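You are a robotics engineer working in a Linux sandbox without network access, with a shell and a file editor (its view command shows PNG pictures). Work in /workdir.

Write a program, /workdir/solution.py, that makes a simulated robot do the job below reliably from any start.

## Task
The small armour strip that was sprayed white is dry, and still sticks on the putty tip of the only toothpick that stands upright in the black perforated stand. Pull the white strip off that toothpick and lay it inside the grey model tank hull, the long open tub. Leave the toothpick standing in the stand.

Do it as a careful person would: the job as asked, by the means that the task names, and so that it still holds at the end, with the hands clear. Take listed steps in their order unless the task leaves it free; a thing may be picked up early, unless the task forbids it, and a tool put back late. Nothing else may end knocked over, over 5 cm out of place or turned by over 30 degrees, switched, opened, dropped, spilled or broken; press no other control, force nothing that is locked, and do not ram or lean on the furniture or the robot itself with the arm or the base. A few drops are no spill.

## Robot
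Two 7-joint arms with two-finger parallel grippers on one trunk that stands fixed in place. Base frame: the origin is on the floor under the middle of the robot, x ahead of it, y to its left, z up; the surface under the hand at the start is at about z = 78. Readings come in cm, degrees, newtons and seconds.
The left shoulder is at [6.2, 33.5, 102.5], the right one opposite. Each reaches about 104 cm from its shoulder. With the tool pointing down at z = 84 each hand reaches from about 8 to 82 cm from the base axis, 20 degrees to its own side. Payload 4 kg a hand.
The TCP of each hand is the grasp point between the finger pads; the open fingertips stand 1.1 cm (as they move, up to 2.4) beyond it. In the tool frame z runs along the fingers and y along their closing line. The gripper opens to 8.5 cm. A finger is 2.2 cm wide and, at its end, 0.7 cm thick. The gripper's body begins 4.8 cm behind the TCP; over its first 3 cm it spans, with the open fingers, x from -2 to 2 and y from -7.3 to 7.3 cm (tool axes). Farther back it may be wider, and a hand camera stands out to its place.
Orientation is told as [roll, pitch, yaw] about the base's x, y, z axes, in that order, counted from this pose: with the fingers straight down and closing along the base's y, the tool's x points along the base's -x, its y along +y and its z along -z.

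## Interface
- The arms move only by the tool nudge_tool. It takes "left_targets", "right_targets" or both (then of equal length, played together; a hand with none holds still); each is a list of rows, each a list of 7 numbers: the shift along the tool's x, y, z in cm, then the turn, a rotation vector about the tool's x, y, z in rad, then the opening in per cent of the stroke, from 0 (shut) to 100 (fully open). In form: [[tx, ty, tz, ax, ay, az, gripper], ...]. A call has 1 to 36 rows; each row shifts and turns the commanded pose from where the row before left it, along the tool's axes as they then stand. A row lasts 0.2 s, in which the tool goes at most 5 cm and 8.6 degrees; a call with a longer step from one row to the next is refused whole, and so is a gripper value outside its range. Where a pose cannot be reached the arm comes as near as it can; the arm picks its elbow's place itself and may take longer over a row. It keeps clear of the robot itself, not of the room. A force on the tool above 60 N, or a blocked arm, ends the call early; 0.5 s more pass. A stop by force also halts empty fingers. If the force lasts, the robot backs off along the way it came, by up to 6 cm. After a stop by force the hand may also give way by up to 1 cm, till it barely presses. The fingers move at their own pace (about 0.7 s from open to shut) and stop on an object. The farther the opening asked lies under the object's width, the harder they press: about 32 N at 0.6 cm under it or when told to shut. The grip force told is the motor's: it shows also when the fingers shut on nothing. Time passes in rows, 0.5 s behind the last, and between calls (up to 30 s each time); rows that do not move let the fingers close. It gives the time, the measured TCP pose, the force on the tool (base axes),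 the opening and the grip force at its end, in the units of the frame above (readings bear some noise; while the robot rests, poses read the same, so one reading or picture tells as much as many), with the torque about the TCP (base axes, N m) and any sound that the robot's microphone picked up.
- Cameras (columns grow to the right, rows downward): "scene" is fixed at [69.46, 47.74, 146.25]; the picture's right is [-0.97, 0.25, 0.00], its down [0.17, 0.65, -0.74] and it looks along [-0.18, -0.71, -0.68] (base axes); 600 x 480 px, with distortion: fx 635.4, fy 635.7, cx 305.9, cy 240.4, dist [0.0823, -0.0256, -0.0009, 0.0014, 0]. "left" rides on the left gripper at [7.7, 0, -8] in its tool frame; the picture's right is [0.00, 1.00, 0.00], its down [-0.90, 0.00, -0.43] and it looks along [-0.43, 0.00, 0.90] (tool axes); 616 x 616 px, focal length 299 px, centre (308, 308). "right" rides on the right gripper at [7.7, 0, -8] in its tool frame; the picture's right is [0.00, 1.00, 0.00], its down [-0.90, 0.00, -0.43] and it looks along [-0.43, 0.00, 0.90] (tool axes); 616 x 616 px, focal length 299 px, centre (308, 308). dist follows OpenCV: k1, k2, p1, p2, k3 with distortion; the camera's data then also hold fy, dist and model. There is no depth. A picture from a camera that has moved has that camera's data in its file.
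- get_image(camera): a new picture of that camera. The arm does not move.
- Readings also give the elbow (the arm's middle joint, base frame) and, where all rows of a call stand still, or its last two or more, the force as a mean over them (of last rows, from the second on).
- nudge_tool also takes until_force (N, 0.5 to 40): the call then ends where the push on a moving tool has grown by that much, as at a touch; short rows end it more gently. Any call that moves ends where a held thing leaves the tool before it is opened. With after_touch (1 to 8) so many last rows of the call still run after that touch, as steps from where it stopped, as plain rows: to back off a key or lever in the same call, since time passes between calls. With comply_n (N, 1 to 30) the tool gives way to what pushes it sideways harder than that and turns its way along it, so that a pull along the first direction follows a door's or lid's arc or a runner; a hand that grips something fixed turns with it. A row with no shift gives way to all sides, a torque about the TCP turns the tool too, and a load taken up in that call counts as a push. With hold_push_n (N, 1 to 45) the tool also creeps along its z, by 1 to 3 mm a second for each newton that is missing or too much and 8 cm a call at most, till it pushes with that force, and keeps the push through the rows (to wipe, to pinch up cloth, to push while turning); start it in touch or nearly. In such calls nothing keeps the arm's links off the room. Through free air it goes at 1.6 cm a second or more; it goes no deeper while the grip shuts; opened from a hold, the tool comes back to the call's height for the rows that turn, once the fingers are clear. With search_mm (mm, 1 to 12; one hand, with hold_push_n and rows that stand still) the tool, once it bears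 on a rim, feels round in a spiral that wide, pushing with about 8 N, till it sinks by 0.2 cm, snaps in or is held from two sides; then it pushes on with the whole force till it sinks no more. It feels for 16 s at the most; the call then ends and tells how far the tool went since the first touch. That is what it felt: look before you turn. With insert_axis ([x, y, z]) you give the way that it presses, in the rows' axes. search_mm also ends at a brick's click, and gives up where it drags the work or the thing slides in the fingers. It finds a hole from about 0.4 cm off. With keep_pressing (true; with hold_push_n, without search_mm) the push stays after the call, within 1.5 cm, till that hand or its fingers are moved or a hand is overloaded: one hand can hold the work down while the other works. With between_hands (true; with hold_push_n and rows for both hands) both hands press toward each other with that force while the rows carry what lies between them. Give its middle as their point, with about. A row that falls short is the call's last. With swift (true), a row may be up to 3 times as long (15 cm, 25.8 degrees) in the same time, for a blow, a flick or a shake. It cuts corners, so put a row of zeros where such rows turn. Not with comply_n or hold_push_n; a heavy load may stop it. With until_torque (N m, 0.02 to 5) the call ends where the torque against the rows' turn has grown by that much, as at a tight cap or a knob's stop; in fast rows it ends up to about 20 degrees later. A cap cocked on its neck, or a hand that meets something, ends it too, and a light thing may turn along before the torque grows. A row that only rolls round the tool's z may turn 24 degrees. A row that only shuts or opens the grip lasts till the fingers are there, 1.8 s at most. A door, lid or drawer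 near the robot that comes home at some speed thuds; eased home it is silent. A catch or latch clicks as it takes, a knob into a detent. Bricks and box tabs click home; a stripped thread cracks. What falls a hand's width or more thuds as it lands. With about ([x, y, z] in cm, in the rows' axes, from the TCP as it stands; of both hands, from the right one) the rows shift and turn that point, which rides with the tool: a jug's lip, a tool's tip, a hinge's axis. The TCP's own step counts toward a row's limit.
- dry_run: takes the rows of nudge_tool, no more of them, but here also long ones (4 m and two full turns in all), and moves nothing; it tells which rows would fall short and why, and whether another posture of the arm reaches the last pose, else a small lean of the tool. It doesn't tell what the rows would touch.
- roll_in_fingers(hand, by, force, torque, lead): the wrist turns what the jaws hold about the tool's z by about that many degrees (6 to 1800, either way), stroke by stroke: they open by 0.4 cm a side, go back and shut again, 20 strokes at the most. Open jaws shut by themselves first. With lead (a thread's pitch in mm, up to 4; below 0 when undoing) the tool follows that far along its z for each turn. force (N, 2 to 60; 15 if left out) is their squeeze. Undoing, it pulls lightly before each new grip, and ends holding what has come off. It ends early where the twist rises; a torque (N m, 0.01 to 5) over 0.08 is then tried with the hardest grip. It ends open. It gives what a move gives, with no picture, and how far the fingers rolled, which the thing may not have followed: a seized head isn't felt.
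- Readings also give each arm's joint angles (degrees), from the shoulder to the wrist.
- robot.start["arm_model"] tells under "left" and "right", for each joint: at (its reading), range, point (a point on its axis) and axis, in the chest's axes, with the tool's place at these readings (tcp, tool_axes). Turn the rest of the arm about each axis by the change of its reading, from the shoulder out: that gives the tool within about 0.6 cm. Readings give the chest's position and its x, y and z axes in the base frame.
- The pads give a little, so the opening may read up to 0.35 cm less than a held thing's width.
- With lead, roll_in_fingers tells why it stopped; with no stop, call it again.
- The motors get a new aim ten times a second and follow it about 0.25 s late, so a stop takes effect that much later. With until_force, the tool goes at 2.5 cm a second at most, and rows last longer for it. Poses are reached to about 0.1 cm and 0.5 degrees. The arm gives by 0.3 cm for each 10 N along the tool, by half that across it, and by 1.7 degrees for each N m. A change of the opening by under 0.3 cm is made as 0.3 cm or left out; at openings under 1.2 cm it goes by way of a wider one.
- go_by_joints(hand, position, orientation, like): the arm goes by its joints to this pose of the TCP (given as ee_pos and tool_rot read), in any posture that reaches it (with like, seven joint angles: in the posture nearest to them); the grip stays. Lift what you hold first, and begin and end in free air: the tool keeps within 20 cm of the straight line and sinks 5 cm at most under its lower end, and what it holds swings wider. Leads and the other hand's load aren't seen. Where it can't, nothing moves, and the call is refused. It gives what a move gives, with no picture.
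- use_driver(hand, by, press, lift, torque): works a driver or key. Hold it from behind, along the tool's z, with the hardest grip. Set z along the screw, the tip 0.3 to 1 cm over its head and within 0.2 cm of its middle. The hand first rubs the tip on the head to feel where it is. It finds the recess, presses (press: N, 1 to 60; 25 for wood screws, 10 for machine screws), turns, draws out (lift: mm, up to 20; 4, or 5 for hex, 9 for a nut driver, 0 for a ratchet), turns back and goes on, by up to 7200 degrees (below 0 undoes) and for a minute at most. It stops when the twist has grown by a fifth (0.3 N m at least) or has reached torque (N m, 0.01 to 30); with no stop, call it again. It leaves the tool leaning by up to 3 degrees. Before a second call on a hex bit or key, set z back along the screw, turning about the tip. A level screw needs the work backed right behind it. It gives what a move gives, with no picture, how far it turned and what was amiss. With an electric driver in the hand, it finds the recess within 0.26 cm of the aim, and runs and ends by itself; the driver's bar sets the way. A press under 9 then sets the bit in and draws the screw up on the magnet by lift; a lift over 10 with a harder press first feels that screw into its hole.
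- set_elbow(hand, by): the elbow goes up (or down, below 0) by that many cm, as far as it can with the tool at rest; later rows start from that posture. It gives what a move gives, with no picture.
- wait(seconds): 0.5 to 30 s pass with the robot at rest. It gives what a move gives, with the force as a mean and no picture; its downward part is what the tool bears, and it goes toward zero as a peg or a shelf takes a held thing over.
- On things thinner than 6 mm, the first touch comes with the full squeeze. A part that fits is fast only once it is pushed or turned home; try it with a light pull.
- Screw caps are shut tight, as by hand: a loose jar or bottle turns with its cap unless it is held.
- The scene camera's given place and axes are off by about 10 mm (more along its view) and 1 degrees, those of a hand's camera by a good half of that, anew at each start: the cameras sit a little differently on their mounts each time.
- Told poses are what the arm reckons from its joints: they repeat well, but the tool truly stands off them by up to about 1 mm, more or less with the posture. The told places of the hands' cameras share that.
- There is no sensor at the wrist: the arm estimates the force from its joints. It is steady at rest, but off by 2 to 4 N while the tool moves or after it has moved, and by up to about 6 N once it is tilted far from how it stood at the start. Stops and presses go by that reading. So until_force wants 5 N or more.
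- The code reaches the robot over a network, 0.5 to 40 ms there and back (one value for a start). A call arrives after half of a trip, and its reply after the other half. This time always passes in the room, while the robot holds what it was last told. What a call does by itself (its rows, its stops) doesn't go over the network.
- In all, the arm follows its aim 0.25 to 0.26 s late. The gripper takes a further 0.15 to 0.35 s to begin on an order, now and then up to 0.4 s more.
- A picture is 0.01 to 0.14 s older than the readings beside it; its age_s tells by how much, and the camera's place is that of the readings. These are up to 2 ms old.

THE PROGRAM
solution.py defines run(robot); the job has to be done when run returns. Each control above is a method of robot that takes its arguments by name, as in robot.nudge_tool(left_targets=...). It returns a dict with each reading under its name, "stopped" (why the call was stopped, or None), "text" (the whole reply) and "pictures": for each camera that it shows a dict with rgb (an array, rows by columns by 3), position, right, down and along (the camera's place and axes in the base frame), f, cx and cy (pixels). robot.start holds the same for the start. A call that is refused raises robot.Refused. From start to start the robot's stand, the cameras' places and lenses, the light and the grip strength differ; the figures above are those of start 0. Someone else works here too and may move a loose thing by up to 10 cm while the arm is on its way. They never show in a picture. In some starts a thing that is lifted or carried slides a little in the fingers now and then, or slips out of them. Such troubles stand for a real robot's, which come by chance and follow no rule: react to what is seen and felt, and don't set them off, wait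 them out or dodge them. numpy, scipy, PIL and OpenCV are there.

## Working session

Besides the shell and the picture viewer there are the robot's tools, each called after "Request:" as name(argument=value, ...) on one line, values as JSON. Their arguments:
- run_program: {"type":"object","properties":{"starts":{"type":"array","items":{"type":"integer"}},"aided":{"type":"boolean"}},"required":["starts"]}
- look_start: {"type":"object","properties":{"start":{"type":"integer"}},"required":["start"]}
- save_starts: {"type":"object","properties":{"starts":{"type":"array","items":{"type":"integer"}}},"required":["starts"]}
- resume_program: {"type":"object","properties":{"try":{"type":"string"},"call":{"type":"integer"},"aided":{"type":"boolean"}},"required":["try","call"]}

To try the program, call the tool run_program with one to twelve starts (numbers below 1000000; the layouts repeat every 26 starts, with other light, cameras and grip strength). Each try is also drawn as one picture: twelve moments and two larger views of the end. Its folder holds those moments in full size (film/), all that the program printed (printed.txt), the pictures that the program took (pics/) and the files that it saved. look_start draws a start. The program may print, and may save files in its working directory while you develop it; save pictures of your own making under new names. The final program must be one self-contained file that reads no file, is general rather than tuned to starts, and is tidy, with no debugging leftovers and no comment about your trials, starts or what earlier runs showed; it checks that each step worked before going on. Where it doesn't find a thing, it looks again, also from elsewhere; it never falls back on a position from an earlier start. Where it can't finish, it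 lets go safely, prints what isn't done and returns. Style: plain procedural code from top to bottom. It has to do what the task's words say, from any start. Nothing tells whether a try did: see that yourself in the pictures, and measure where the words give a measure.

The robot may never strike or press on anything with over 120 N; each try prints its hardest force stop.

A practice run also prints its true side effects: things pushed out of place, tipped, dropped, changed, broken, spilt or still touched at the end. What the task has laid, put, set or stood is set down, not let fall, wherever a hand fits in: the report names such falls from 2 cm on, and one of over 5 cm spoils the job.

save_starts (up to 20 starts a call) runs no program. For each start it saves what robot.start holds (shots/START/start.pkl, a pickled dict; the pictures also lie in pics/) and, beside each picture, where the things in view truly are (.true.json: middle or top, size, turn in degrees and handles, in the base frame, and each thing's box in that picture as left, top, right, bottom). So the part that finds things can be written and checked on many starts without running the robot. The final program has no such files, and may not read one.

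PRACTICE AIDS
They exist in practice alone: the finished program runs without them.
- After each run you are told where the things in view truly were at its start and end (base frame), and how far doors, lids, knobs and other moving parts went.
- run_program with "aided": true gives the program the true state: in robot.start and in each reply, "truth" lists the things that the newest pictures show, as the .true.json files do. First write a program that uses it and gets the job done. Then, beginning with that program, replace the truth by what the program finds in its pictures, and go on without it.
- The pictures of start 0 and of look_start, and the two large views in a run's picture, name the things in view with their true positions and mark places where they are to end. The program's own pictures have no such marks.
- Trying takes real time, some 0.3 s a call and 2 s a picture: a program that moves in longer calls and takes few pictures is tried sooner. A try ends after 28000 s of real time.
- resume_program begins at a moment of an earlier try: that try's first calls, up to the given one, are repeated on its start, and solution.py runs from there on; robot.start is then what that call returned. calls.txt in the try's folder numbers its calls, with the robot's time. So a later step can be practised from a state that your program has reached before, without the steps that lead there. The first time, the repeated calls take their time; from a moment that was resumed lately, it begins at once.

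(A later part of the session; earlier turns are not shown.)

```bash
cd /workdir; cat p2_see.py | head -420
```

```text
# ---------------------------------------------------------------- cameras

def project(view, points):
    local = (np.asarray(points, float) - view["eye"]) @ view["axes"]
    return local[..., :2] / np.maximum(local[..., 2:], 1e-3) * view["f"] + view["centre"]


def ray(view, pixels):
    directions = np.insert((pixels - view["centre"]) / view["f"], 2, 1.0, axis=-1) @ view["axes"].T
    return directions / np.linalg.norm(directions, axis=-1, keepdims=True)


def at_height(view, pixels, z):
    directions = ray(view, pixels)
    return view["eye"] + directions * (z - view["eye"][2]) / directions[..., 2:]


def sample(image, pixels):
    return map_coordinates(image, [pixels[..., 1], pixels[..., 0]], order=1, mode="nearest")


def plane(around, radius, step, z):
    """A level, square grid of points."""
    offsets = np.arange(-radius, radius, step)
    return np.stack(np.broadcast_arrays(around[0] + offsets, around[1] + offsets[:, None], z), -1)


def laid_flat(view, image, points):
    """What an image of this view holds at each point of a grid; zero outside it."""
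    return cv2.remap(image, project(view, points).astype(np.float32), None, cv2.INTER_LINEAR)


def nearest(views, point, count):
    return sorted(views, key=lambda view: np.linalg.norm(view["tool"][0] - point))[:count]


def mounted(view, mount):
    """The view with its camera placed by a mount, which is a place and axes in the tool frame."""
    position, axes = view["tool"]
    return dict(view, eye=position + axes @ mount[0], axes=axes @ mount[1])


def fit_mount(views):
    """Find the camera's true mount from the open finger pads; None if they don't fit.

    The pictures are averaged, which keeps the pads sharp and fades what lies behind them.
    """
    first = views[0]
    position, axes = first["tool"]
    told_eye, told_axes = axes.T @ (first["eye"] - position), axes.T @ first["axes"]

    def camera(change):
        return dict(first, eye=told_eye + change[:3], axes=told_axes @ Rotation.from_rotvec(change[3:]).as_matrix())

    points, normals = [], []
    for side, (start, end, brighter, count) in itertools.product((-1, 1), PAD_EDGES):
        edge = (np.linspace(start, end, count) + [0, first["gap"] / 2, 0]) * [1, side, 1]
        a, b, c = project(camera(np.zeros(6)), [edge[0], edge[-1], edge[0] + np.multiply(brighter, [0.1, 0.1 * side, 0.1])])
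        normal = unit([b[1] - a[1], a[0] - b[0]])
        points.extend(edge)
        normals.extend([normal * np.sign(normal @ (c - a))] * count)
    points, normals = np.array(points), np.array(normals)

    log_grey = np.mean([np.log(view["rgb"] + 12.0).mean(2) for view in views], 0)
    soft = cv2.GaussianBlur(log_grey, (0, 0), 1.2)
    across, along = np.arange(-1.3, 1.31, 0.1), np.arange(-2.0, 2.01, 0.1)
    shifts = np.stack(np.meshgrid(across, across, along), -1).reshape(-1, 1, 3)
    pixels = project(camera(np.zeros(6)), points - shifts)
    contrast = sample(soft, pixels + 2 * normals) - sample(soft, pixels - 2 * normals)
    change = np.append(shifts[np.clip(contrast, -0.3, 0.6).mean(1).argmax(), 0], np.zeros(3))

    sharp = cv2.GaussianBlur(np.exp(log_grey), (0, 0), 0.7)
    for width in (3.0, 2.0):
        offsets = np.arange(-width, width + 0.01, 0.1)[:, None, None]
        pixels = project(camera(change), points) + offsets * normals
        steepest = (sample(sharp, pixels + 0.8 * normals) - sample(sharp, pixels - 0.8 * normals)).argmax(0)
        found = pixels[steepest, np.arange(len(points))]

        def misses(trial):
            return ((project(camera(trial), points) - found) * normals).sum(1)

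        change = least_squares(lambda trial: np.r_[misses(trial) / 0.3, trial[:3] / 0.5, trial[3:] / 0.006],
                               change, loss="soft_l1").x
    if np.percentile(abs(misses(change)), 80) > 0.8:
        return None
    return camera(change)["eye"], camera(change)["axes"]


def clear_of_hand(view):
    """A mask of the pixels that the hand's own fingers and body don't cover."""
    position, axes = view["tool"]
    half, tip = view["gap"] / 2, fingertip(view["gap"])
    mask = np.ones(view["rgb"].shape[:2], np.uint8)
    boxes = [(2.2, -7.3, 7.3, -7.5, -5.5)]
    for side in (-1, 1):
        boxes.append((1.2, side * (half - 0.1), side * (half + 1.3), tip - 4.5, tip + 0.1))
        boxes.append((1.7, side * (half - 0.1), side * (half + 2.8), -7.5, tip - 3.9))
        boxes.append((1.5, side * (half + 1.0), side * (half + 4.5), -7.5, tip - 6.5))
    for x, y0, y1, z0, z1 in boxes:
        corners = np.array(list(itertools.product((-x, x), (y0, y1), (z0, z1))))
        cv2.fillConvexPoly(mask, cv2.convexHull(project(view, position + corners @ axes.T).astype(np.int32)), 0)
    return mask


# ---------------------------------------------------------------- finding things

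def white_blobs(view):
    """The outlines of all small, oblong, white patches that stand out from their surroundings."""
    if "blobs" in view:
        return view["blobs"]
    rgb = cv2.GaussianBlur(view["rgb"].astype(np.float32), (0, 0), 0.6)
    white, brightest = rgb.min(2), rgb.max(2)
    blobs = []
    for level in range(50, 250, 10):
        for contour in cv2.findContours((white > level).astype(np.uint8), cv2.RETR_LIST, cv2.CHAIN_APPROX_NONE)[0]:
            if not 20 < len(contour) < 300 or cv2.contourArea(contour, True) > 0:
                continue
            middle, sides, _ = cv2.minAreaRect(contour)
            short, long = np.sort(sides) + 1
            if not 1.4 < long / short < 8 or cv2.contourArea(contour) < 0.68 * sides[0] * sides[1]:
                continue
            outline = contour[:, 0].astype(float)
            outward = (outline - middle) / np.maximum(np.linalg.norm(outline - middle, axis=1, keepdims=True), 1e-6)
            inner = (outline + 2 * np.array(middle)) / 3
            inside, around = np.median(sample(white, inner)), np.median(sample(white, outline + 6 * outward))
            if inside < around + 20 or inside < 0.7 * np.median(sample(brightest, inner)):
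                continue
            off_middle = abs((level - around) / (inside - around) - 0.45)
            if off_middle < 0.3:
                blobs.append(dict(outline=outline, middle=np.array(middle), length=long, off_middle=off_middle))
    kept = []
    for blob in sorted(blobs, key=lambda blob: blob["off_middle"]):
        if all(np.linalg.norm(blob["middle"] - other["middle"]) > 0.25 * blob["length"] for other in kept):
            kept.append(blob)
    view["blobs"] = kept
    return kept


def blob_near(view, point, tolerance):
    """The white blob of the strip's size that is seen nearest to a point, or None."""
    scale = view["f"] / ((point - view["eye"]) @ view["axes"][:, 2])
    pixel = project(view, point)
    near = [blob for blob in white_blobs(view) if np.linalg.norm(blob["middle"] - pixel) < tolerance * scale
            and 0.55 < blob["length"] / scale / STRIP_LENGTH < 1.5]
    return min(near, key=lambda blob: np.linalg.norm(blob["middle"] - pixel), default=None)


def meeting_point(sightings):
    """The point nearest to the sight lines of some (view, blob) pairs, and its greatest distance from them."""
    across = [np.eye(3) - np.outer(*[ray(view, blob["middle"])] * 2) for view, blob in sightings]
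    eyes = [view["eye"] for view, _ in sightings]
    point = np.linalg.lstsq(sum(across), sum(a @ eye for a, eye in zip(across, eyes)), rcond=None)[0]
    return point, max(np.linalg.norm(a @ (point - eye)) for a, eye in zip(across, eyes))


def fit_strip(sightings):
    """Fit a short bar to the outlines in two or more (view, blob) pairs."""
    angles = np.linspace(0, 2 * np.pi, 24, endpoint=False)
    circle = np.column_stack([np.cos(angles), np.sin(angles)])
    extents = [(blob["outline"] @ circle.T).max(0) + 0.4 for _, blob in sightings]

    def misses(bar):
        section = bar[6] * circle @ frame(bar[3:6], UP)[:, :2].T
        corners = bar[:3] + np.vstack([section + bar[3:6], section - bar[3:6]])
        return np.concatenate([((project(view, corners) @ circle.T).max(0) - extent)
                               * np.linalg.norm(bar[:3] - view["eye"]) / view["f"]
                               for (view, _), extent in zip(sightings, extents)])

    centre = meeting_point(sightings)[0]
    view, blob = sightings[0]
    lengthwise = np.linalg.svd(blob["outline"] - blob["middle"], full_matrices=False)[2][0]
    half = unit(at_height(view, blob["middle"] + lengthwise, centre[2]) - at_height(view, blob["middle"], centre[2]))
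    bar = least_squares(misses, np.r_[centre, half * STRIP_LENGTH / 2, 0.4]).x
    return dict(centre=bar[:3], axis=unit(bar[3:6]), length=2 * np.linalg.norm(bar[3:6]), width=2 * abs(bar[6]),
                misfit=np.sqrt(np.mean(misses(bar) ** 2)))


def is_strip(bar):
    return (abs(bar["length"] - STRIP_LENGTH) < 0.5 and 0.4 < bar["width"] < 1.2 and abs(bar["axis"][2]) < 0.6
            and bar["misfit"] < 0.15)


def white_bars(views):
    """All white things of the strip's shape, held up as on a toothpick, that two of the views agree on; the best fit first."""
    bars = []
    for first, second in itertools.combinations(views, 2):
        if np.linalg.norm(first["eye"] - second["eye"]) < 6:
            continue
        for one, other in itertools.product(white_blobs(first), white_blobs(second)):
            sightings = [(first, one), (second, other)]
            point, miss = meeting_point(sightings)
            if miss > 0.25 or not PLATE + 3 < point[2] < TABLE + 12:
                continue
            if all(1.5 < blob["length"] * ((point - view["eye"]) @ view["axes"][:, 2]) / view["f"] < 5 for view, blob in sightings):
                bars.append(fit_strip(sightings))
    return sorted(filter(is_strip, bars), key=lambda bar: bar["misfit"])


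def is_over_stand(views, point):
    """Whether some view shows a dark, colourless plate with a regular grid of holes near under the point."""
    plate = plane(point, 3.2, 0.1, PLATE)
    frequency = np.hypot(*np.meshgrid(*[np.fft.fftfreq(len(plate), 0.1)] * 2))
    for view in views:
        rgb = laid_flat(view, view["rgb"], plate).astype(np.float32)
        dark = (rgb.max(2) < 190) & (np.ptp(rgb, axis=2) < 0.3 * rgb.max(2) + 8)
        dark &= laid_flat(view, clear_of_hand(view), plate) > 0
        if dark.mean() < 0.5:
            continue
        grey = np.log(rgb.mean(2) + 10)
        texture = np.clip(grey - cv2.medianBlur(grey, 5), -0.3, 0.3) * dark
        spectrum = abs(np.fft.fft2(texture * np.outer(*[np.hanning(len(plate))] * 2)))
        if spectrum[(frequency > 1.2) & (frequency < 2.5)].max() > 28:
            return True
    return False


def raised_strip(views):
    """The strip on its toothpick over the stand, found in any three views in a row and measured in the nearest; or None."""
    for three in zip(views, views[1:], views[2:]):
        for bar in white_bars(three):
            if is_over_stand(three, bar["centre"]):
                closer = white_bars(nearest(views, bar["centre"], 3))
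                return next((other for other in closer if np.linalg.norm(other["centre"] - bar["centre"]) < 1.5), bar)
    return None


def toothpick_plane(view, top, foot, slack):
    """The normal of the plane through the camera and a thin brown line near top-foot; None if there is none."""
    rgb = cv2.GaussianBlur(view["rgb"].astype(np.float32), (0, 0), 1.2)
    brown = np.clip((rgb[..., 0] - rgb[..., 2]) / (rgb[..., 0] + rgb[..., 2] + 20), 0, None)
    a, b = project(view, [top, foot])
    across = unit([b[1] - a[1], a[0] - b[0]])
    scale = view["f"] / ((top - view["eye"]) @ view["axes"][:, 2])
    shifts = np.arange(-slack * scale, slack * scale, 0.5)
    shift_a, shift_b = (grid.reshape(-1, 1, 1) for grid in np.meshgrid(shifts, shifts))
    share = np.linspace(0, 1, 25)[:, None]
    pixels = (a + shift_a * across) * (1 - share) + (b + shift_b * across) * share
    beside = (0.15 * scale + 2.5) * across
    ridge = sample(brown, pixels) - np.maximum(sample(brown, pixels + beside), sample(brown, pixels - beside))
    score = np.clip(ridge, 0, None).mean(1)
    if score.max() < 0.04:
        return None
    line = pixels[score.argmax()]
    return unit(np.cross(ray(view, line[0]), ray(view, line[-1])))


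def fit_toothpick(views, strip):
    """The toothpick under the strip, from two views: its top, its foot on the plate and its upward direction."""
    centre = strip["centre"]
    up = unit(UP - strip["axis"] * strip["axis"][2])
    foot = centre - up * (centre[2] - PLATE) / up[2]
    normals = [toothpick_plane(view, centre - up, foot, 1.8) for view in views]
    if any(normal is None for normal in normals):
        return None
    direction = unit(np.cross(*normals))
    direction *= np.sign(direction[2])
    top = np.linalg.solve([*normals, direction], [*(n @ view["eye"] for n, view in zip(normals, views)), direction @ centre])
    if direction[2] < np.cos(np.radians(30)) or np.linalg.norm(top - centre) > STRIP_LENGTH / 2:
        return None
    return dict(top=top, foot=top - direction * (top[2] - PLATE) / direction[2], up=direction)


def newly_white(view, bare):
    """How surely (0 to 1) each pixel is white and was darker in an earlier view from the same lookout, exposure aside."""
    rows, columns = np.indices(view["rgb"].shape[:2])
    table = at_height(view, np.stack([columns, rows], -1), TABLE)
    now = cv2.GaussianBlur(view["rgb"], (0, 0), 0.6)
    before = laid_flat(bare, cv2.GaussianBlur(bare["rgb"], (0, 0), 0.6).min(2), table)
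    gain = 100 * np.log((now.min(2) + 20.0) / (before + 20.0))
    usual_gain = cv2.medianBlur(np.clip(gain + 128, 0, 255).astype(np.uint8), 41) - 128.0
    brighter = 100 * np.log((now.min(2) + 20.0) / (cv2.dilate(before, None) + 20.0)) - usual_gain
    white = np.clip((now.min(2) - 115.0) / 50, 0, 1) * (now.min(2) > 0.65 * now.max(2))
    return (np.clip((brighter - 4) / 8, 0, 1) * white * (before > 0) * clear_of_hand(view)).astype(np.float32)


def small_patch(masked_views, around, radius, step, heights, ruled_out=()):
    """The points of the small, lone patch that the most masks agree on at one of the heights; None if under three do."""
    best, best_score = None, 0.0
    for z in heights:
        points = plane(around, radius, step, z)
        votes = sum(laid_flat(view, mask, points) for view, mask in masked_views)
        for spot in ruled_out:
            votes *= np.linalg.norm(points - spot, axis=2) > 2.0
        weight = votes ** 2 * (votes > 2.2)
        inner, outer = (cv2.boxFilter(weight, -1, (int(size / step) | 1,) * 2, normalize=False) for size in (3.4, 6.0))
        _, score, _, (column, row) = cv2.minMaxLoc(inner - 2 * (outer - inner))
        if score > best_score + 1:
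            middle = points[row, column]
            votes *= abs(points - middle).max(2) < 1.8
            best, best_score = points[votes > max(2.2, 0.5 * votes.max())], score
    return best


def lying_strip(views, bare_views):
    """The fallen strip: a newly white patch of its size, else a smaller one, since the sheet's wrinkles may hide a part; or None."""
    masked = [(view, newly_white(view, bare)) for view, bare in zip(views, bare_views)]
    ruled_out, part = [], None
    for _ in range(4):
        rough = small_patch(masked, TABLE_MIDDLE, 50, 0.15, (TABLE + 0.3, TABLE + 0.8, PLATE - 0.2), ruled_out)
        if rough is None:
            break
        masked.sort(key=lambda pair: np.linalg.norm(pair[0]["eye"] - rough.mean(0)))
        patch = small_patch(masked[:9], rough.mean(0), 3.5, 0.05, np.arange(TABLE + 0.2, PLATE + 1, 0.1), ruled_out)
        ruled_out.append(rough.mean(0))
        if patch is None:
            continue
        corners = cv2.boxPoints(cv2.minAreaRect(patch[:, :2].astype(np.float32)))
        sides = sorted([corners[0] - corners[1], corners[2] - corners[1]], key=np.linalg.norm)
        width, length = np.linalg.norm(sides, axis=1)
        if 0.6 < length < STRIP_LENGTH + 0.5 and width < STRIP_WIDTH + 0.55:
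            strip = dict(centre=at_level(corners.mean(0), patch[0, 2]), axis=at_level(sides[1] / length, 0.0), length=length)
            if length > STRIP_LENGTH - 0.5 and width > STRIP_WIDTH - 0.5:
                return strip
            part = part or strip
    return part


def find_tub(tub, views, around, radius):
    """The tub as a colourless rectangle within radius of a point, with its middle and lengthwise direction; or None.

    Only the tub's own plan is colourless both in a top view at the rim's height and in one at the table's.
    """
    step, length, width = 0.15, tub["length"], tub["width"]
    table = plane(around, radius + length / 2 + 2, step, TABLE)
    size = table.shape[:2]
    total, count = np.zeros(size, np.float32), np.zeros(size, np.float32)
    for view in views:
        rgb = cv2.GaussianBlur(view["rgb"].astype(np.float32), (0, 0), 0.7)
        grey = np.minimum((rgb.min(2) / (rgb.max(2) + 1) - 0.62) / 0.08, (rgb.max(2) - tub["brightness"]) / 10)
        seen, value = 1, 1
        for height in (0.4, tub["height"]):
            seen = seen * laid_flat(view, clear_of_hand(view), table + height * UP)
            value = np.minimum(value, laid_flat(view, np.clip(grey, -1, 1), table + height * UP))
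        total += seen * value
        count += seen
    layers = np.dstack([total / np.maximum(count, 1), count > 0])
    near = (np.linalg.norm(table[..., :2] - around[:2], axis=2) < radius).astype(np.uint8)

    def match(angle):
        matrix = cv2.getRotationMatrix2D((size[0] / 2, size[1] / 2), angle, 1)
        turned = cv2.warpAffine(layers, matrix, size)

        def greyness(long, wide, along=0.0, across=0.0):
            mean = cv2.boxFilter(turned, -1, (int(long / step) | 1, int(wide / step) | 1), borderType=cv2.BORDER_CONSTANT)
            return np.roll(mean[..., 0] / np.maximum(mean[..., 1], 0.6), (round(across / step), round(along / step)), (0, 1))

        sides = [greyness(length, 1.2, across=sign * (width / 2 + 0.6)) for sign in (-1, 1)]
        ends = [greyness(1.2, width, along=sign * (length / 2 + 0.6)) for sign in (-1, 1)]
        scores = greyness(length, width) - 0.4 * np.maximum(*sides) - 0.2 * sum(sides) - 0.1 * sum(ends)
        _, score, _, spot = cv2.minMaxLoc(scores, near)
        return (score, angle, *cv2.invertAffineTransform(matrix) @ [*spot, 1])

    angle = max(match(angle) for angle in range(0, 180, 5))[1]
    score, angle, *spot = max(match(angle + change) for change in np.arange(-3, 3.1, 0.5))
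    if score < 1.15:
        return None
    return dict(tub, centre=table[0, 0] + np.append(spot, 0.0) * step, axis=turn(UP, angle)[:, 0])


def is_inside(tub, points, margin=0.25):
    offsets = (points - tub["centre"]) @ frame(UP, tub["axis"])[:, :2]
    return (abs(offsets) < np.array([tub["length"], tub["width"]]) / 2 - margin).all(-1)


def wall_points(tub):
    half = np.array([tub["length"], tub["width"]]) / 2 - 0.1
    corners = half * [(1, 1), (-1, 1), (-1, -1), (1, -1)]
    outline = np.linspace(corners, np.roll(corners, 1, 0), 40).reshape(-1, 2)
    plan = tub["centre"] + outline @ frame(UP, tub["axis"])[:, :2].T
    return np.vstack([plan + height * UP for height in np.arange(tub["height"], 0.5, -0.8)])


def top_views(views, table):
    """The logarithms of each view's colours on a grid, NaN where it doesn't show it, and their median."""
    flats = []
    for view in views:
        flat = laid_flat(view, np.log(view["rgb"] + np.float32(50)), table)
        flat[laid_flat(view, cv2.erode(clear_of_hand(view), None, borderValue=0), table) == 0] = np.nan
        flats.append(flat)
    with warnings.catch_warnings():
        warnings.simplefilter("ignore")
        return flats, np.nanmedian(flats, 0)


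def low_things(bare_views, around):
    """Points on the outlines of what lies near a place and looks like neither the blue sheet nor the ground at that place."""
    table = plane(around, 16, 0.2, TABLE + 0.3)
    common = top_views(bare_views, table)[1]
    sheet = common[..., 2] - common[..., 0] > np.interp(common[..., 2], np.log([200, 280]), [0.35, 0.14])
    here = np.linalg.norm(table[..., :2] - around[:2], axis=2) < 0.6
    unlike = abs(common - np.median(common[here], 0)).max(2) > (0.0 if sheet[here].all() else 0.25)
    things = (unlike & ~sheet).astype(np.uint8)
    outlines = table[things > cv2.erode(things, None)]
    return np.vstack([outlines, outlines[::2] + 0.7 * UP])


def tall_things(views):
    """Points of whatever stands higher than the tubs, from a grid of views.

    Laid flat on the table, the views agree wherever they show the table. A point in the air is
    taken as filled if nearly every view departs from the common picture where it looks through that point.
    """
    air = np.array([plane(TABLE_MIDDLE, 40, 0.6, z) for z in np.arange(TABLE + 4, CROSSING_HEIGHT - 2, 0.6)])
    table = plane(TABLE_MIDDLE, 62, 0.25, TABLE + 0.5)
    flats, common = top_views([dict(view, rgb=cv2.morphologyEx(view["rgb"], cv2.MORPH_CLOSE, np.ones((6, 6)))) for view in views], table)
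    low, high = cv2.erode(common, None), cv2.dilate(common, None)

    votes, count = 0, 0
    for view, flat in zip(views, flats):
        blue_mat = flat[..., 2] - flat[..., 0] > 0.35
        departs = cv2.dilate(((np.maximum(flat - high, low - flat).max(2) > 0.15) & ~blue_mat).astype(np.uint8), None)
        eye = view["eye"]
        behind = eye[:2] + (air[..., :2] - eye[:2]) * (eye[2] - TABLE - 0.5) / (eye[2] - air[..., 2:])
        cells = np.moveaxis((behind - table[0, 0, :2]) / 0.25, -1, 0)[::-1]
        votes = votes + map_coordinates(departs, cells, order=0)
        count = count + map_coordinates(np.isfinite(flat[..., 0]).astype(np.uint8), cells, order=0)
    lumps = label((count >= 4) & (votes >= 0.75 * count), np.ones((3, 3, 3)))[0]
    return air[(lumps > 0) & (np.bincount(lumps.ravel())[lumps] >= 12)]
```

```bash
cd /workdir; sed -n 420,620p p2_see.py
```

```text
# ---------------------------------------------------------------- planning the right hand's poses near the table
# Obstacles are rows of x, y, z and the room to be left round that point.

def with_margin(points, margin):
    return np.column_stack([points, np.full(len(points), margin)])


def hand_parts(opening):
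    """Pads, links, knuckles, body and camera in the tool frame: middles in x, half sizes in x and y, roundings and front ends."""
    tip = fingertip(opening)
    return np.transpose([(0, 1.1, opening / 2 + 0.7, 0, tip), (0, 1.7, opening / 2 + 3.0, 0, tip - 4.0),
                         (0, 2.0, opening / 4 + 4.7, 0, -4.0), (0, 2.0, 6.6, 0, -5.5), (0, 0, 0, 4.7, -7.8), (7, 4.0, 3.5, 0, -5.5)])


def room_left(obstacles, position, axes, opening):
    """The room that the hand leaves to each obstacle on its way, along its z, to a pose."""
    middle, half_x, half_y, rounding, front = hand_parts(opening)
    x, y, z = ((obstacles[:, :3] - position) @ axes).T[..., None]
    beside = np.hypot(np.maximum(abs(x - middle) - half_x, 0), np.maximum(abs(y) - half_y, 0)) - rounding
    return np.maximum(beside, z - front).min(1) - obstacles[:, 3]


def clearance(obstacles, position, axes, opening):
    """The least room left to any obstacle, or between the gripper's body and the table."""
    middle, half_x, half_y, rounding, front = hand_parts(opening)[:, 2:]
    rise_x, rise_y, rise_z = axes[2]
    lowest = position[2] + middle * rise_x + front * rise_z - (half_x + rounding) * abs(rise_x) - (half_y + rounding) * abs(rise_y)
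    return room_left(obstacles, position, axes, opening).min(initial=lowest.min() - TABLE - 2)


def upright_axes(closing):
    """The axes of the upright hand that close along this direction, as far as the wrist's range allows."""
    sides = np.cross(closing, UP), np.cross(UP, closing)
    return [frame(-UP, side) for side in sides if -100 < np.degrees(np.arctan2(side[1], side[0])) < 160]


def floor_grip(strip, obstacles):
    """The best pose that has the pads down at the floor beside a lying strip's ends; or None.

    The hand may lean and be a little askew, and the pads may be off the strip's middle, as long as the edges
    of both come low enough there.
    """
    floor = strip["centre"] - LYING_HEIGHT / 2 * UP
    opening = STRIP_LENGTH + 1.1 + max(STRIP_LENGTH - strip["length"], 0.0)
    angles = sorted(itertools.product((0, 12, -12), (0, 2, -2, 4, -4), range(-20, 37, 4)), key=np.linalg.norm)
    rotations = Rotation.from_euler("ZXY", angles, degrees=True).as_matrix()
    costs = np.abs(angles) @ (0.025, 0.1, 0.015)
    best = dict(score=-np.inf)
    for (rotation, cost), upright in itertools.product(zip(rotations, costs), upright_axes(strip["axis"])):
        axes = upright @ rotation
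        if not in_reach("right", floor + 3 * UP - fingertip(opening) * axes[:, 2], axes):
            continue
        for shift in (0.0, 0.4, -0.4, 0.7, -0.7, 0.9, -0.9):
            edge_height = shift * axes[2, 0] + 1.1 * abs(axes[2, 0])
            slope = (STRIP_LENGTH + 0.7) * abs(axes[2, 1])
            if edge_height + slope < 0.3 and 1 - cost - shift ** 2 > best["score"]:
                position = floor + (edge_height + slope / 2) * UP - axes @ (shift, 0, fingertip(opening))
                room = clearance(obstacles, position, axes, opening)
                score = min(room, 1) - cost - shift ** 2 - edge_height
                if room > 0 and score > best["score"]:
                    best = dict(position=position, axes=axes, opening=opening, score=score)
    return best if "axes" in best else None


def ease_of_grip(floor, axis, obstacles):
    """A measure of the room and the reach that the hand would have for a strip lying like this; about 1 at best."""
    opening, eases = STRIP_LENGTH + 1.1, []
    for upright, lean in itertools.product(upright_axes(axis), (0, 8, -8)):
        axes = turn(axis, lean) @ upright
        position = floor - fingertip(opening) * axes[:, 2]
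        room = min(clearance(obstacles, position, axes, opening), 0.8)
        eases.append(room - (room < 0) - 0.2 * overreach("right", position + 5 * UP, axes) - 0.02 * abs(lean))
    return max(eases) + 0.05 * np.linalg.norm(obstacles[:, :2] - floor[:2], axis=1).min(initial=5.0)


def simulate_pushes(strip, fronts, forward):
    """The strip's places and headings while the shut pads slide against it without friction, for many pushes at once.

    Points and directions on the floor are complex numbers here; fronts holds the middles of the pads' front edges, step by step.
    """
    corners = np.array([[1 + 1j], [1 - 1j], [-1 - 1j], [-1 + 1j]])
    spread = (STRIP_LENGTH ** 2 + STRIP_WIDTH ** 2) / 12
    place, heading, states = complex(*strip["centre"][:2]), complex(*strip["axis"][:2]), []
    for front in fronts:
        boxes = [(front - 0.7 * forward, forward, 0.7, 1.1), (place, heading, STRIP_LENGTH / 2, STRIP_WIDTH / 2)]
        for sign in (1, -1):
            (middle, direction, half_x, half_y), (other_middle, other_direction, other_x, other_y) = boxes[::sign]
            points = other_middle + other_direction * (corners.real * other_x + 1j * corners.imag * other_y)
            local = (points - middle) / direction
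            depth_x, depth_y = half_x - abs(local.real), half_y - abs(local.imag)
            normal = sign * direction * np.where(depth_x < depth_y, np.sign(local.real), 1j * np.sign(local.imag))
            lever = (np.conj(points - place) * normal).imag
            shove = np.maximum(np.minimum(depth_x, depth_y), 0) / (1 + lever ** 2 / spread)
            place, heading = place + (shove * normal).sum(0), heading * np.exp(1j * (shove * lever).sum(0) / spread)
        states.append((place, heading))
    return np.moveaxis(states, 1, 0)


def pushing_poses(start, end, obstacles):
    """Axes and two places for the TCP with which the shut pads' front edge sweeps the floor from start to end; or None."""
    forward = unit(end - start)
    leans = sorted(itertools.product(range(-10, 36, 5), (0, 8, -8, 16, -16)), key=lambda lean: np.abs(lean) @ (1, 3))
    for (ahead, sideways), upright in itertools.product(leans, upright_axes(forward)):
        axes = turn(np.cross(UP, forward), ahead) @ turn(forward, sideways) @ upright
        corners = np.array(list(itertools.product((-1.0, 1.0), (-0.7, 0.7), [fingertip(0)]))) @ axes.T
        offset = corners[np.argsort(corners @ forward)[2:]].mean(0)
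        places = np.linspace(start, end, int(np.linalg.norm(end - start)) + 2) - at_level(offset, corners[:, 2].min())
        if all(in_reach("right", place + 3 * UP, axes) and clearance(obstacles, place, axes, 0.0) > 0 for place in places):
            return dict(start=places[0], end=places[-1], axes=axes, spot=start)
    return None


def floor_push(strip, obstacles, tried):
    """The straight push that best brings a lying strip towards an easy grip, from a spot not tried before; or None."""
    floor = strip["centre"] - LYING_HEIGHT / 2 * UP
    angles, offsets = (grid.ravel() for grid in np.meshgrid(np.radians(range(0, 360, 15)), np.arange(-2.0, 2.1, 0.5)))
    forward = complex(*strip["axis"][:2]) * np.exp(1j * angles)
    fronts = complex(*floor[:2]) + forward * (np.arange(-2.5, 13, 0.05)[:, None] + 1j * offsets)
    places, headings = simulate_pushes(strip, fronts, forward)
    spines = places[..., None] + headings[..., None] * np.linspace(-1, 1, 5)
    low = cKDTree(obstacles[obstacles[:, 2] < floor[2] + 1.5, :2])
    rooms = np.minimum(low.query(np.stack([spines.real, spines.imag], -1))[0].min(2), 0.9)

    def point(number, z):
        return np.array([number.real, number.imag, z])

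    options, present_ease = [], ease_of_grip(floor, strip["axis"], obstacles)
    for k, contact in enumerate((places != places[0]).argmax(0)):
        start = point(fronts[contact - 10, k], floor[2])
        if not contact or any(np.linalg.norm(start - spot) < 0.4 for spot in tried):
            continue
        for distance in (1.0, 2.0, 3.5, 5.5, 8.0, 11.0):
            step = contact + int(distance / 0.05)
            if rooms[:step, k].min() < rooms[0, k] - 0.1:
                break
            gain = ease_of_grip(point(places[step, k], floor[2]), point(headings[step, k], 0.0), obstacles) - present_ease
            options.append((gain - 0.02 * distance - 0.05 * abs(offsets[k]), start, point(fronts[step, k], floor[2])))
            if places[step, k] == places[-1, k]:
                break
    options.sort(key=lambda option: -option[0])
    return next(filter(None, (pushing_poses(start, end, obstacles) for gain, start, end in options if gain > -0.3)), None)


def laying_pose(hull):
    """The most upright pose that holds the strip lengthwise at the hull's floor, a little to the near side of its middle."""
    along = hull["axis"] * np.sign(hull["axis"] @ (hull["centre"] - SHOULDER["right"]))
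    across = unit(np.cross(along, UP))
    across *= np.sign(across[0] + across[1])
    leans = sorted(itertools.product(range(-34, 35, 2), repeat=2), key=lambda lean: lean[0] ** 2 + 3 * lean[1] ** 2)
    for sideways, lengthwise in leans:
        axes = turn(np.cross(across, UP), sideways) @ turn(across, lengthwise) @ frame(-UP, across)
        position = hull["centre"] - 1.5 * along + 1.6 * UP - 1.4 * axes[:, 2]
        if in_reach("right", at_level(position, CARRY_HEIGHT + 1), axes):
            return position, axes
    raise Unfinished("the hull is out of the right hand's reach")


def route_cost(poses, obstacles):
    """The length of straight moves through the poses, and more wherever the hand comes near something; infinite if it touches."""
    cost = 0.0
    for (start, start_axes), (end, end_axes) in zip(poses, poses[1:]):
        rotation = Rotation.from_matrix(start_axes.T @ end_axes).as_rotvec()
        length = np.linalg.norm(end - start)
        count = int(length / 2 + 6 * np.linalg.norm(rotation)) + 1
        for share in np.arange(1, count + 1) / count:
            axes = start_axes @ Rotation.from_rotvec(share * rotation).as_matrix()
            room = clearance(obstacles, start + share * (end - start), axes, STRIP_LENGTH)
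            if room < 0:
                return np.inf
            cost += length / count + 2 * max(1.8 - room, 0) ** 2
    return cost


def carrying_route(start, goal, obstacles):
    """Poses that lead from one pose to another, by one bend, as low over the table as the obstacles allow."""
    def length(bend):
        return np.linalg.norm(bend - start[0][:2]) + np.linalg.norm(bend - goal[0][:2])

    def route(bend, bend_axes, height):
        places = [at_level(start[0], max(start[0][2], height)), at_level(bend, height), at_level(goal[0], height)]
        poses = [(place, leaned("right", place, axes)) for place, axes in zip(places, (start[1], bend_axes, goal[1]))] + [goal]
        return [pose for pose, before in zip(poses, [start] + poses) if np.linalg.norm(pose[0] - before[0]) > 0.3]

    obstacles = obstacles[room_left(obstacles, *start, STRIP_LENGTH) > 0.3]  # nothing can be where the hand is
    bends = sorted(plane((start[0] + goal[0]) / 2, 18, 3, TABLE)[..., :2].reshape(-1, 2), key=length)
    for height in (CARRY_HEIGHT, CARRY_HEIGHT + 4, CARRY_HEIGHT + 10):
        best, least = None, np.inf
        for bend, bend_axes in itertools.product(bends, (start[1], goal[1])):
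            if length(bend) < least:
                poses = route(bend, bend_axes, height)
                cost = route_cost([start] + poses, obstacles)
                if cost < least:
                    best, least = poses, cost
        if best:
            return best
    return route(bends[0], goal[1], CROSSING_HEIGHT)
```

```bash
cd /workdir; cat p3_do.py
```

```text
# ---------------------------------------------------------------- moving and looking
# A rig is a dict of the robot, its latest readings and what has been learned in this run.

def pose(rig, hand):
    return np.array(rig["now"][hand + "_ee_pos"], float), tool_axes(*rig["now"][hand + "_tool_rot"])


def gap(rig, hand):
    return rig["now"][hand + "_finger_gap"]


def holds_strip(rig):
    squeezing = 0 < rig["opening"]["right"] <= SQUEEZED and rig["now"]["right_grasp_force"] > 1.0
    return squeezing and gap(rig, "right") < STRIP_LENGTH + 0.4


def send(rig, hand, steps, **options):
    """Play rows of shift and turn at the hand's present opening; the reason for a stop, or None."""
    rows = [[*map(float, step), 100 * rig["opening"][hand] / STROKE] for step in steps]
    for first in range(0, len(rows), 36):
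        rig["now"] = rig["robot"].nudge_tool(**{hand + "_targets": rows[first:first + 36]}, **options)
        if rig["now"]["stopped"]:
            break
    return rig["now"]["stopped"]


def move(rig, hand, target, axes=None, step=3.0, touch=None):
    """Go straight to a pose, or with touch only till that force is felt; whether something was touched."""
    position, present = pose(rig, hand)
    rotation = Rotation.from_matrix(present.T @ (present if axes is None else axes)).as_rotvec()
    shift = present.T @ (target - position)
    count = int(max(np.linalg.norm(shift) / step, np.degrees(np.linalg.norm(rotation)) / 7)) + 1
    steps = [[*Rotation.from_rotvec(-rotation * k / count).apply(shift / count), *rotation / count] for k in range(count)]
    stopped = send(rig, hand, steps + [np.zeros(6)], **({"until_force": touch} if touch else {}))
    if stopped and "left the tool" in stopped:
        if hand == "right":
            raise Slipped()
        return move(rig, hand, target, axes, step, touch)
    if stopped and not touch:
        raise Unfinished(f"the {hand} arm was stopped ({stopped})")
    if not stopped and np.linalg.norm(pose(rig, hand)[0] - target) > 1.0:
        raise OutOfReach(f"the {hand} hand can't reach {np.round(target, 1)}")
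    return bool(stopped)


def move_leaning(rig, hand, target, axes, **options):
    return move(rig, hand, target, leaned(hand, target, axes), **options)


def set_opening(rig, hand, width):
    rig["opening"][hand] = width
    send(rig, hand, [np.zeros(6)] * 4)


def back_out(rig, hand, distance):
    position, axes = pose(rig, hand)
    move(rig, hand, position - distance * axes[:, 2], step=1.0)


def rise(rig, hand, height):
    position, axes = pose(rig, hand)
    if position[2] < height - 0.5:
        move_leaning(rig, hand, np.append(position[:2], height), axes)


def go_to_lookout(rig, hand, x, y):
    move_leaning(rig, hand, np.array([x, y, LOOKOUT_HEIGHT]), tool_axes(yaw=LOOKOUT_YAW[hand]))


def as_view(rig, hand, picture):
    return dict(rgb=picture["rgb"], f=picture["f"], centre=np.array([picture["cx"], picture["cy"]]) - 0.5,
                eye=np.array(picture["position"], float),
                axes=np.column_stack([picture["right"], picture["down"], picture["along"]]),
                tool=pose(rig, hand), gap=gap(rig, hand))


def look(rig, hand):
    view = as_view(rig, hand, rig["robot"].get_image(camera=hand)["pictures"][hand])
    return mounted(view, rig["mount"][hand]) if hand in rig["mount"] else view


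# ---------------------------------------------------------------- surveying the table

def look_from(rig, hand, spot):
    go_to_lookout(rig, hand, *spot)
    return look(rig, hand)


def scan(rig, hand, offset=(0, 0)):
    return [look_from(rig, hand, np.add(spot, offset)) for spot in LOOKOUTS[hand]]


def calibrate(rig, hand, views):
    """Find the hand camera's true mount from views with open fingers; the views, placed by it."""
    mount = fit_mount(views) or fit_mount(scan(rig, hand, (-4, -4)))
    if not mount:
        raise Unfinished(f"the {hand} camera doesn't show its finger pads clearly")
    rig["mount"][hand] = mount
    return [mounted(view, mount) for view in views]


def search_hull(rig, views=()):
    """Find the hull with the left camera, from one lookout after another, and rest the left hand."""
    hull = find_tub(HULL, views, TABLE_MIDDLE, 42) if views else None
    for spot in LOOKOUTS["left"]:
        if hull:
            break
        hull = find_tub(HULL, [look_from(rig, "left", spot)], TABLE_MIDDLE, 42)
    go_to_lookout(rig, "left", *LEFT_REST)
    if not hull:
        raise Unfinished("the tank hull wasn't found")
    return hull


def search_strip(rig, views):
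    """The strip on its toothpick and the fallen strip, of which one is None; looks again, also from elsewhere.

    The views that showed the strip are kept, and so are the last that showed the table without it.
    """
    for offset in (None, (-5, -5), (0, 0)):
        rig["views"] = views if offset is None else scan(rig, "right", offset)
        raised = raised_strip(rig["views"])
        if raised:
            rig["bare views"] = views
            return raised, None
        fallen = lying_strip(rig["views"], rig["bare views"]) if rig["toothpick"] and offset != (-5, -5) else None
        if fallen:
            return None, fallen
    raise Unfinished("the white strip wasn't found")


# ---------------------------------------------------------------- taking the strip off the toothpick

def leftward(strip, up):
    """The direction square to the strip and to up that points to the left arm's side."""
    side = unit(np.cross(up, strip["axis"]))
    return side * np.sign(side[1])


def grasp_pose(strip, toothpick):
    """The right hand's pose that takes the strip by its ends, slanted so that the left hand has room under it."""
    up = unit(toothpick["up"] - strip["axis"] * (strip["axis"] @ toothpick["up"]))
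    slant = np.radians(35)
    axes = frame(leftward(strip, up) * np.sin(slant) - up * np.cos(slant), up)
    return strip["centre"] - GRIP_DEPTH * axes[:, 2], axes


def grip_on_toothpick(rig, strip):
    """Measure the strip and its toothpick from close by and grip the strip; both, or None if it didn't work."""
    views = []
    for swing in (35, -35):
        side = turn(UP, swing) @ leftward(strip, UP)
        position = strip["centre"] + 5 * UP + 4 * side
        if not views:
            move_leaning(rig, "right", np.append(position[:2], CROSSING_HEIGHT), frame(-UP, side))
        if move_leaning(rig, "right", position, frame(-UP, side), touch=2 * TOUCH):
            return None
        views.append(look(rig, "right"))
    sightings = [(view, blob_near(view, strip["centre"], 1.5)) for view in views]
    if any(blob is None for _, blob in sightings):
        return None
    strip = dict(fit_strip(sightings), axis=strip["axis"])
    toothpick = fit_toothpick(views, strip) if is_strip(strip) else None
    if not toothpick:
        return None

    position, axes = grasp_pose(strip, toothpick)
    move(rig, "right", position - 4 * axes[:, 2] + 2 * UP, axes)
    rig["opening"]["right"] = STRIP_LENGTH + 1.6
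    move(rig, "right", position - 3 * axes[:, 2], axes)
    view = look(rig, "right")
    blob = blob_near(view, strip["centre"], 0.5)
    strip = fit_strip(sightings + [(view, blob)]) if blob else None
    if not strip or not is_strip(strip):
        return None

    move(rig, "right", *grasp_pose(strip, toothpick), step=1.0)
    set_opening(rig, "right", SQUEEZED)
    return (strip, toothpick) if holds_strip(rig) else None


def pinch_pose(strip, toothpick):
    """The left hand's pose that pinches the toothpick between the stand and the strip."""
    up, slant = toothpick["up"], np.radians(28)
    for swing in range(46):
        axes = frame(-turn(up, swing) @ leftward(strip, up) * np.cos(slant) - up * np.sin(slant), up)
        position = toothpick["top"] - 2.7 * up - PINCH_DEPTH * axes[:, 2]
        if in_reach("left", position, axes):
            return position, axes
    raise Unfinished("the toothpick is out of the left hand's reach")


def sight_toothpick(rig, toothpick, slack):
    """The left camera's place and the normal of the plane in which it sees the toothpick, or None for that."""
    view = look(rig, "left")
    top, foot, up = toothpick["top"], toothpick["foot"], toothpick["up"]
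    return view["eye"], toothpick_plane(view, top - 1.2 * up, foot + 0.2 * up, slack)


def pinch_toothpick(rig, toothpick, position, axes):
    """Line the left fingers up with the toothpick by sight and pinch it."""
    for distance in (4.0, 5.5, 7.0):
        move(rig, "left", position - distance * axes[:, 2], axes, step=1.0)
        eye, normal = sight_toothpick(rig, toothpick, 0.9)
        if normal is None:
            continue
        sideways = normal @ (eye - position - PINCH_DEPTH * axes[:, 2]) / (normal @ axes[:, 1])
        aim = position + sideways * axes[:, 1]
        move(rig, "left", aim - 3 * axes[:, 2], axes, step=1.0)
        if not move(rig, "left", aim, axes, step=0.5, touch=2 * TOUCH):
            set_opening(rig, "left", 0.0)
            if 0.08 < gap(rig, "left") < 0.5:
                return
            set_opening(rig, "left", PINCH_OPEN)
    raise Unfinished("the left hand couldn't get hold of the toothpick")


def pull_off(rig, strip, toothpick):
    """Hold the toothpick down with the left hand, pull the strip off with the right, and take the left hand away."""
    position, axes = pinch_pose(strip, toothpick)
    route = [(np.array([52.0, 8.0, LOOKOUT_HEIGHT]), tool_axes(yaw=80)),
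             (np.array([position[0] - 12, position[1] + 22, LOOKOUT_HEIGHT - 2]), axes),
             (position - 14 * axes[:, 2] + 10 * UP, axes),
             (position - 7 * axes[:, 2], axes)]
    rig["opening"]["left"] = PINCH_OPEN
    for waypoint in route:
        move(rig, "left", *waypoint)
    pinch_toothpick(rig, toothpick, position, axes)

    rig["toothpick"], rig["state"] = toothpick, "isn't laid in the hull"
    gripped = pose(rig, "right")[0]
    with contextlib.suppress(Slipped):
        move(rig, "right", gripped + 0.7 * toothpick["up"], step=0.15)
        move(rig, "right", gripped + 3.0 * toothpick["up"], step=1.0)

    set_opening(rig, "left", PINCH_OPEN)
    for distance in (5.0, 2.0):
        back_out(rig, "left", distance)
        rig["toothpick stands"] = sight_toothpick(rig, toothpick, 1.5)[1] is not None
        if rig["toothpick stands"]:
            break
    for waypoint in reversed(route):
        move(rig, "left", *waypoint)
    rig["opening"]["left"] = STROKE


def take_off_toothpick(rig, strip):
    """Whether the strip was gripped and pulled."""
    gripped = grip_on_toothpick(rig, strip)
    if gripped:
        pull_off(rig, *gripped)
        rig["hull"] = search_hull(rig)
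    return bool(gripped)


# ---------------------------------------------------------------- picking up a fallen strip

def map_obstacles(rig, fallen=None):
    """The toothpick, the walls of the hull and the stand, and the tall things outside those two.

    Near a fallen strip, there are also the low things and the places where the fingers were blocked.
    """
    views, top, foot = rig["views"], rig["toothpick"]["top"], rig["toothpick"]["foot"]
    things = with_margin(tall_things(views), 0.7)
    if fallen:
        things = np.vstack([things, with_margin(low_things(rig["bare views"], fallen["centre"]), 0.15)])
    known = [with_margin(np.linspace(foot, top, 12), 0.5), with_margin(np.reshape(rig["blocked"], (-1, 3)), 0.1)]
    for tub in filter(None, [rig["hull"], find_tub(STAND, nearest(views, foot, 9), foot, 9)]):
        known.append(with_margin(wall_points(tub), 0.15))
        things = things[~is_inside(tub, things[:, :3], -1.0)]
    return np.vstack([things, *known])


def on_tool_line(position, axes, z):
    return position + axes[:, 2] * (z - position[2]) / axes[2, 2]


def note_blocked(rig, position, axes):
    """Remember the fingertips' places at this pose, so that they aren't tried again."""
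    opening = rig["opening"]["right"]
    rig["blocked"] += [position + axes @ (0, side * (opening / 2 + 0.35), fingertip(opening) - 0.4) for side in (-1, 1)]


def feel_down(rig, position, axes):
    """Come down along the tool's z till the fingertips touch; whether they touched at the pose's height."""
    with contextlib.suppress(OutOfReach):
        entry = on_tool_line(position, axes, CROSSING_HEIGHT)
        move_leaning(rig, "right", entry, tool_axes(yaw=MIDDLE_YAW))
        move_leaning(rig, "right", entry, axes)
        way = [on_tool_line(position, axes, position[2] + height) for height in (13.0, 7.0, 3.0)]
        touched = any(move_leaning(rig, "right", place, axes, touch=2 * TOUCH) for place in way)
        touched = touched or move(rig, "right", position + 1.6 * axes[:, 2], axes, step=0.3, touch=TOUCH)
        if touched and pose(rig, "right")[0][2] < position[2] + 0.3:
            return True
    note_blocked(rig, position, axes)
    return False


def come_up(rig, height):
    """Back out along the tool's z to this height."""
    position, axes = pose(rig, "right")
    for z in (CARRY_HEIGHT, CARRY_HEIGHT + 4, CARRY_HEIGHT + 10, CROSSING_HEIGHT):
        if position[2] < z <= height:
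            move_leaning(rig, "right", on_tool_line(position, axes, z), axes)


def grip_on_floor(rig, grip):
    """Whether the lying strip was gripped."""
    rig["opening"]["right"] = grip["opening"]
    if feel_down(rig, grip["position"], grip["axes"]):
        set_opening(rig, "right", SQUEEZED)
        if rig["now"]["right_grasp_force"] < 12:  # the very tips of the pads give more
            set_opening(rig, "right", SQUEEZED - 0.35)
        if holds_strip(rig):
            come_up(rig, CARRY_HEIGHT)
            return True
        set_opening(rig, "right", grip["opening"])
        note_blocked(rig, grip["position"], grip["axes"])
    come_up(rig, CROSSING_HEIGHT)
    return False


def push_on_floor(rig, push):
    rig["opening"]["right"] = 0.0
    if feel_down(rig, push["start"], push["axes"]):
        start, shift = pose(rig, "right")[0], push["end"] - push["start"]
        if push["start"][2] > TABLE + fingertip(0) + 0.9:  # in a tub, which would be dragged along
            start += 0.08 * UP
        if move(rig, "right", start + shift, step=0.5, touch=2 * TOUCH):
            note_blocked(rig, *pose(rig, "right"))
        move(rig, "right", pose(rig, "right")[0] - 0.4 * unit(shift) + 0.2 * UP)
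    come_up(rig, CROSSING_HEIGHT)


def fetch_fallen(rig, strip, obstacles):
    """Pick a fallen strip up or, failing a way to, push it to where there is one; whether it was picked up."""
    obstacles = obstacles[np.linalg.norm(obstacles[:, :2] - strip["centre"][:2], axis=1) < 25]
    grip = floor_grip(strip, obstacles)
    if grip:
        return grip_on_floor(rig, grip)
    push = floor_push(strip, obstacles, rig["pushed from"])
    if not push:
        raise Unfinished(f"it fell to {np.round(strip['centre'])}, where the hand can't get at it")
    rig["pushed from"].append(push["spot"])
    push_on_floor(rig, push)
    return False


# ---------------------------------------------------------------- carrying and laying

def carry(rig, obstacles):
    """Bring the strip to just over its place in the hull."""
    if not holds_strip(rig):
        raise Slipped()
    position, axes = laying_pose(rig["hull"])
    for waypoint in carrying_route(pose(rig, "right"), (at_level(position, CARRY_HEIGHT), axes), obstacles):
        move(rig, "right", *waypoint)


def lay_in_hull(rig, obstacles):
    """Carry the strip to the hull, check the hull's place from there, set the strip down on its floor and let go."""
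    for _ in range(5):
        carry(rig, obstacles)
        expected = rig["hull"]["centre"]
        hull = find_tub(HULL, [look(rig, "right")], expected, 13)
        if not hull:
            rise(rig, "right", CARRY_HEIGHT + 10)
            hull = find_tub(HULL, [look(rig, "right")], expected, 16)
        if not hull:
            raise Unfinished("the hull is no longer seen")
        rig["hull"] = hull
        if np.linalg.norm(hull["centre"] - expected) > 1.5:
            continue
        position, axes = laying_pose(hull)
        move(rig, "right", position + 3.5 * UP, axes)
        touched = move(rig, "right", position - 1.0 * UP, axes, step=0.4, touch=TOUCH)
        reached = pose(rig, "right")[0]
        if not holds_strip(rig):
            raise Slipped()
        if touched and reached[2] < position[2] + 1.0:
            move(rig, "right", reached + 0.15 * UP)
            set_opening(rig, "right", STRIP_LENGTH + 1.0)
            return
    raise Unfinished("the strip couldn't be lowered to the hull's floor")


def lies_in_hull(rig):
    """Back the opened hand out, looking for the strip on the hull's floor: first in the hand's shade, then from higher up.

    Where glare turns the whole floor white, it has to do that the hull is seen around the place of letting go.
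    """
    hull = rig["hull"]
    position, axes = pose(rig, "right")
    spot = position + GRIP_DEPTH * axes[:, 2]
    seen = glare = False
    for distance in (2.5, 3.0, 3.0):
        back_out(rig, "right", distance)
        view = look(rig, "right")
        blob = blob_near(view, spot, 2.5)
        if blob:
            spot, seen = at_height(view, blob["middle"], TABLE + 0.7), True
        floor = project(view, spot + np.outer([-3.0, -2.5, 2.5, 3.0], hull["axis"]))
        glare = glare or sample(view["rgb"].min(2).astype(np.float32), floor).max() > 225
        hull_now = find_tub(HULL, [view], hull["centre"], 13) if distance > 2.5 else None
        if seen and hull_now:
            break
    return (seen or glare) and is_inside(hull_now or hull, spot)


def clear_right_hand(rig):
    """Take the empty right hand up from wherever it is, and open it."""
    set_opening(rig, "right", max(rig["opening"]["right"], STRIP_LENGTH + 1.0))
    if pose(rig, "right")[0][2] < TABLE + 8:
        back_out(rig, "right", 4.0)
    rise(rig, "right", CROSSING_HEIGHT)
    rig["opening"]["right"] = STROKE
    move_leaning(rig, "right", pose(rig, "right")[0], tool_axes(yaw=MIDDLE_YAW))


def let_go(rig):
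    """Free both hands; a strip that is being carried is first set down."""
    failures = (Unfinished, Slipped, rig["robot"].Refused)
    with contextlib.suppress(*failures):
        if pose(rig, "left")[0][2] < TABLE + 12:
            set_opening(rig, "left", PINCH_OPEN)
            back_out(rig, "left", 6.0)
    with contextlib.suppress(*failures):
        if rig["toothpick"] and holds_strip(rig):
            beside = pose(rig, "right")[0] + [0.0, 4.0, 0.0]
            move(rig, "right", beside, touch=TOUCH)
            move(rig, "right", np.append(beside[:2], TABLE + 1), step=0.5, touch=TOUCH)
    with contextlib.suppress(*failures):
        clear_right_hand(rig)


# ---------------------------------------------------------------- the job

def move_strip_to_hull(rig):
    """Do the job, and pick the strip up again whenever it slips; how far it fell when it last left the fingers."""
    rig["hull"] = search_hull(rig, calibrate(rig, "left", scan(rig, "left")))
    views = calibrate(rig, "right", scan(rig, "right"))
    fall = np.inf
    for _ in range(ATTEMPTS):
        raised, fallen = search_strip(rig, views)
        if fallen:
            expected = rig["hull"]["centre"]
            rig["hull"] = find_tub(HULL, nearest(rig["views"], expected, 9), expected, 13) or rig["hull"]
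            obstacles = map_obstacles(rig, fallen)
            inside = is_inside(rig["hull"], fallen["centre"])
            if not inside and fallen["centre"][2] < TABLE + 0.75:
                fallen["centre"][2] = TABLE + LYING_HEIGHT / 2
            rig["state"] = "fell into the hull instead of being set down" if inside else "isn't laid in the hull"
            if inside and (fall < 1.5 or fall < 4.5 and not floor_grip(fallen, obstacles)):
                return fall
        try:
            if fetch_fallen(rig, fallen, obstacles) if fallen else take_off_toothpick(rig, raised):
                lay_in_hull(rig, obstacles if fallen else map_obstacles(rig))
                fall, rig["state"] = 0.0, "was let go in the hull, but isn't seen there"
                if lies_in_hull(rig):
                    rise(rig, "right", CARRY_HEIGHT + 8)
                    return fall
        except Slipped:
            fall = pose(rig, "right")[0][2] - laying_pose(rig["hull"])[0][2]
        clear_right_hand(rig)
        views = scan(rig, "right")
    raise Unfinished(f"{ATTEMPTS} attempts weren't enough")


def run(robot):
    rig = {"robot": robot, "now": robot.start, "opening": {"left": STROKE, "right": STROKE}, "mount": {}, "blocked": [],
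           "pushed from": [], "toothpick": None, "toothpick stands": True, "state": "is still on its toothpick"}
    try:
        fall = move_strip_to_hull(rig)
        print("The strip lies in the hull." + (f" It slipped out of the fingers {fall:.0f} cm over its floor." if fall > 1.5 else ""))
    except (Unfinished, robot.Refused) as reason:
        let_go(rig)
        print(f"Not done: the strip {rig['state']}; {reason}.")
    if not rig["toothpick stands"]:
        print("Not done: the toothpick wasn't seen standing after the pull.")
```

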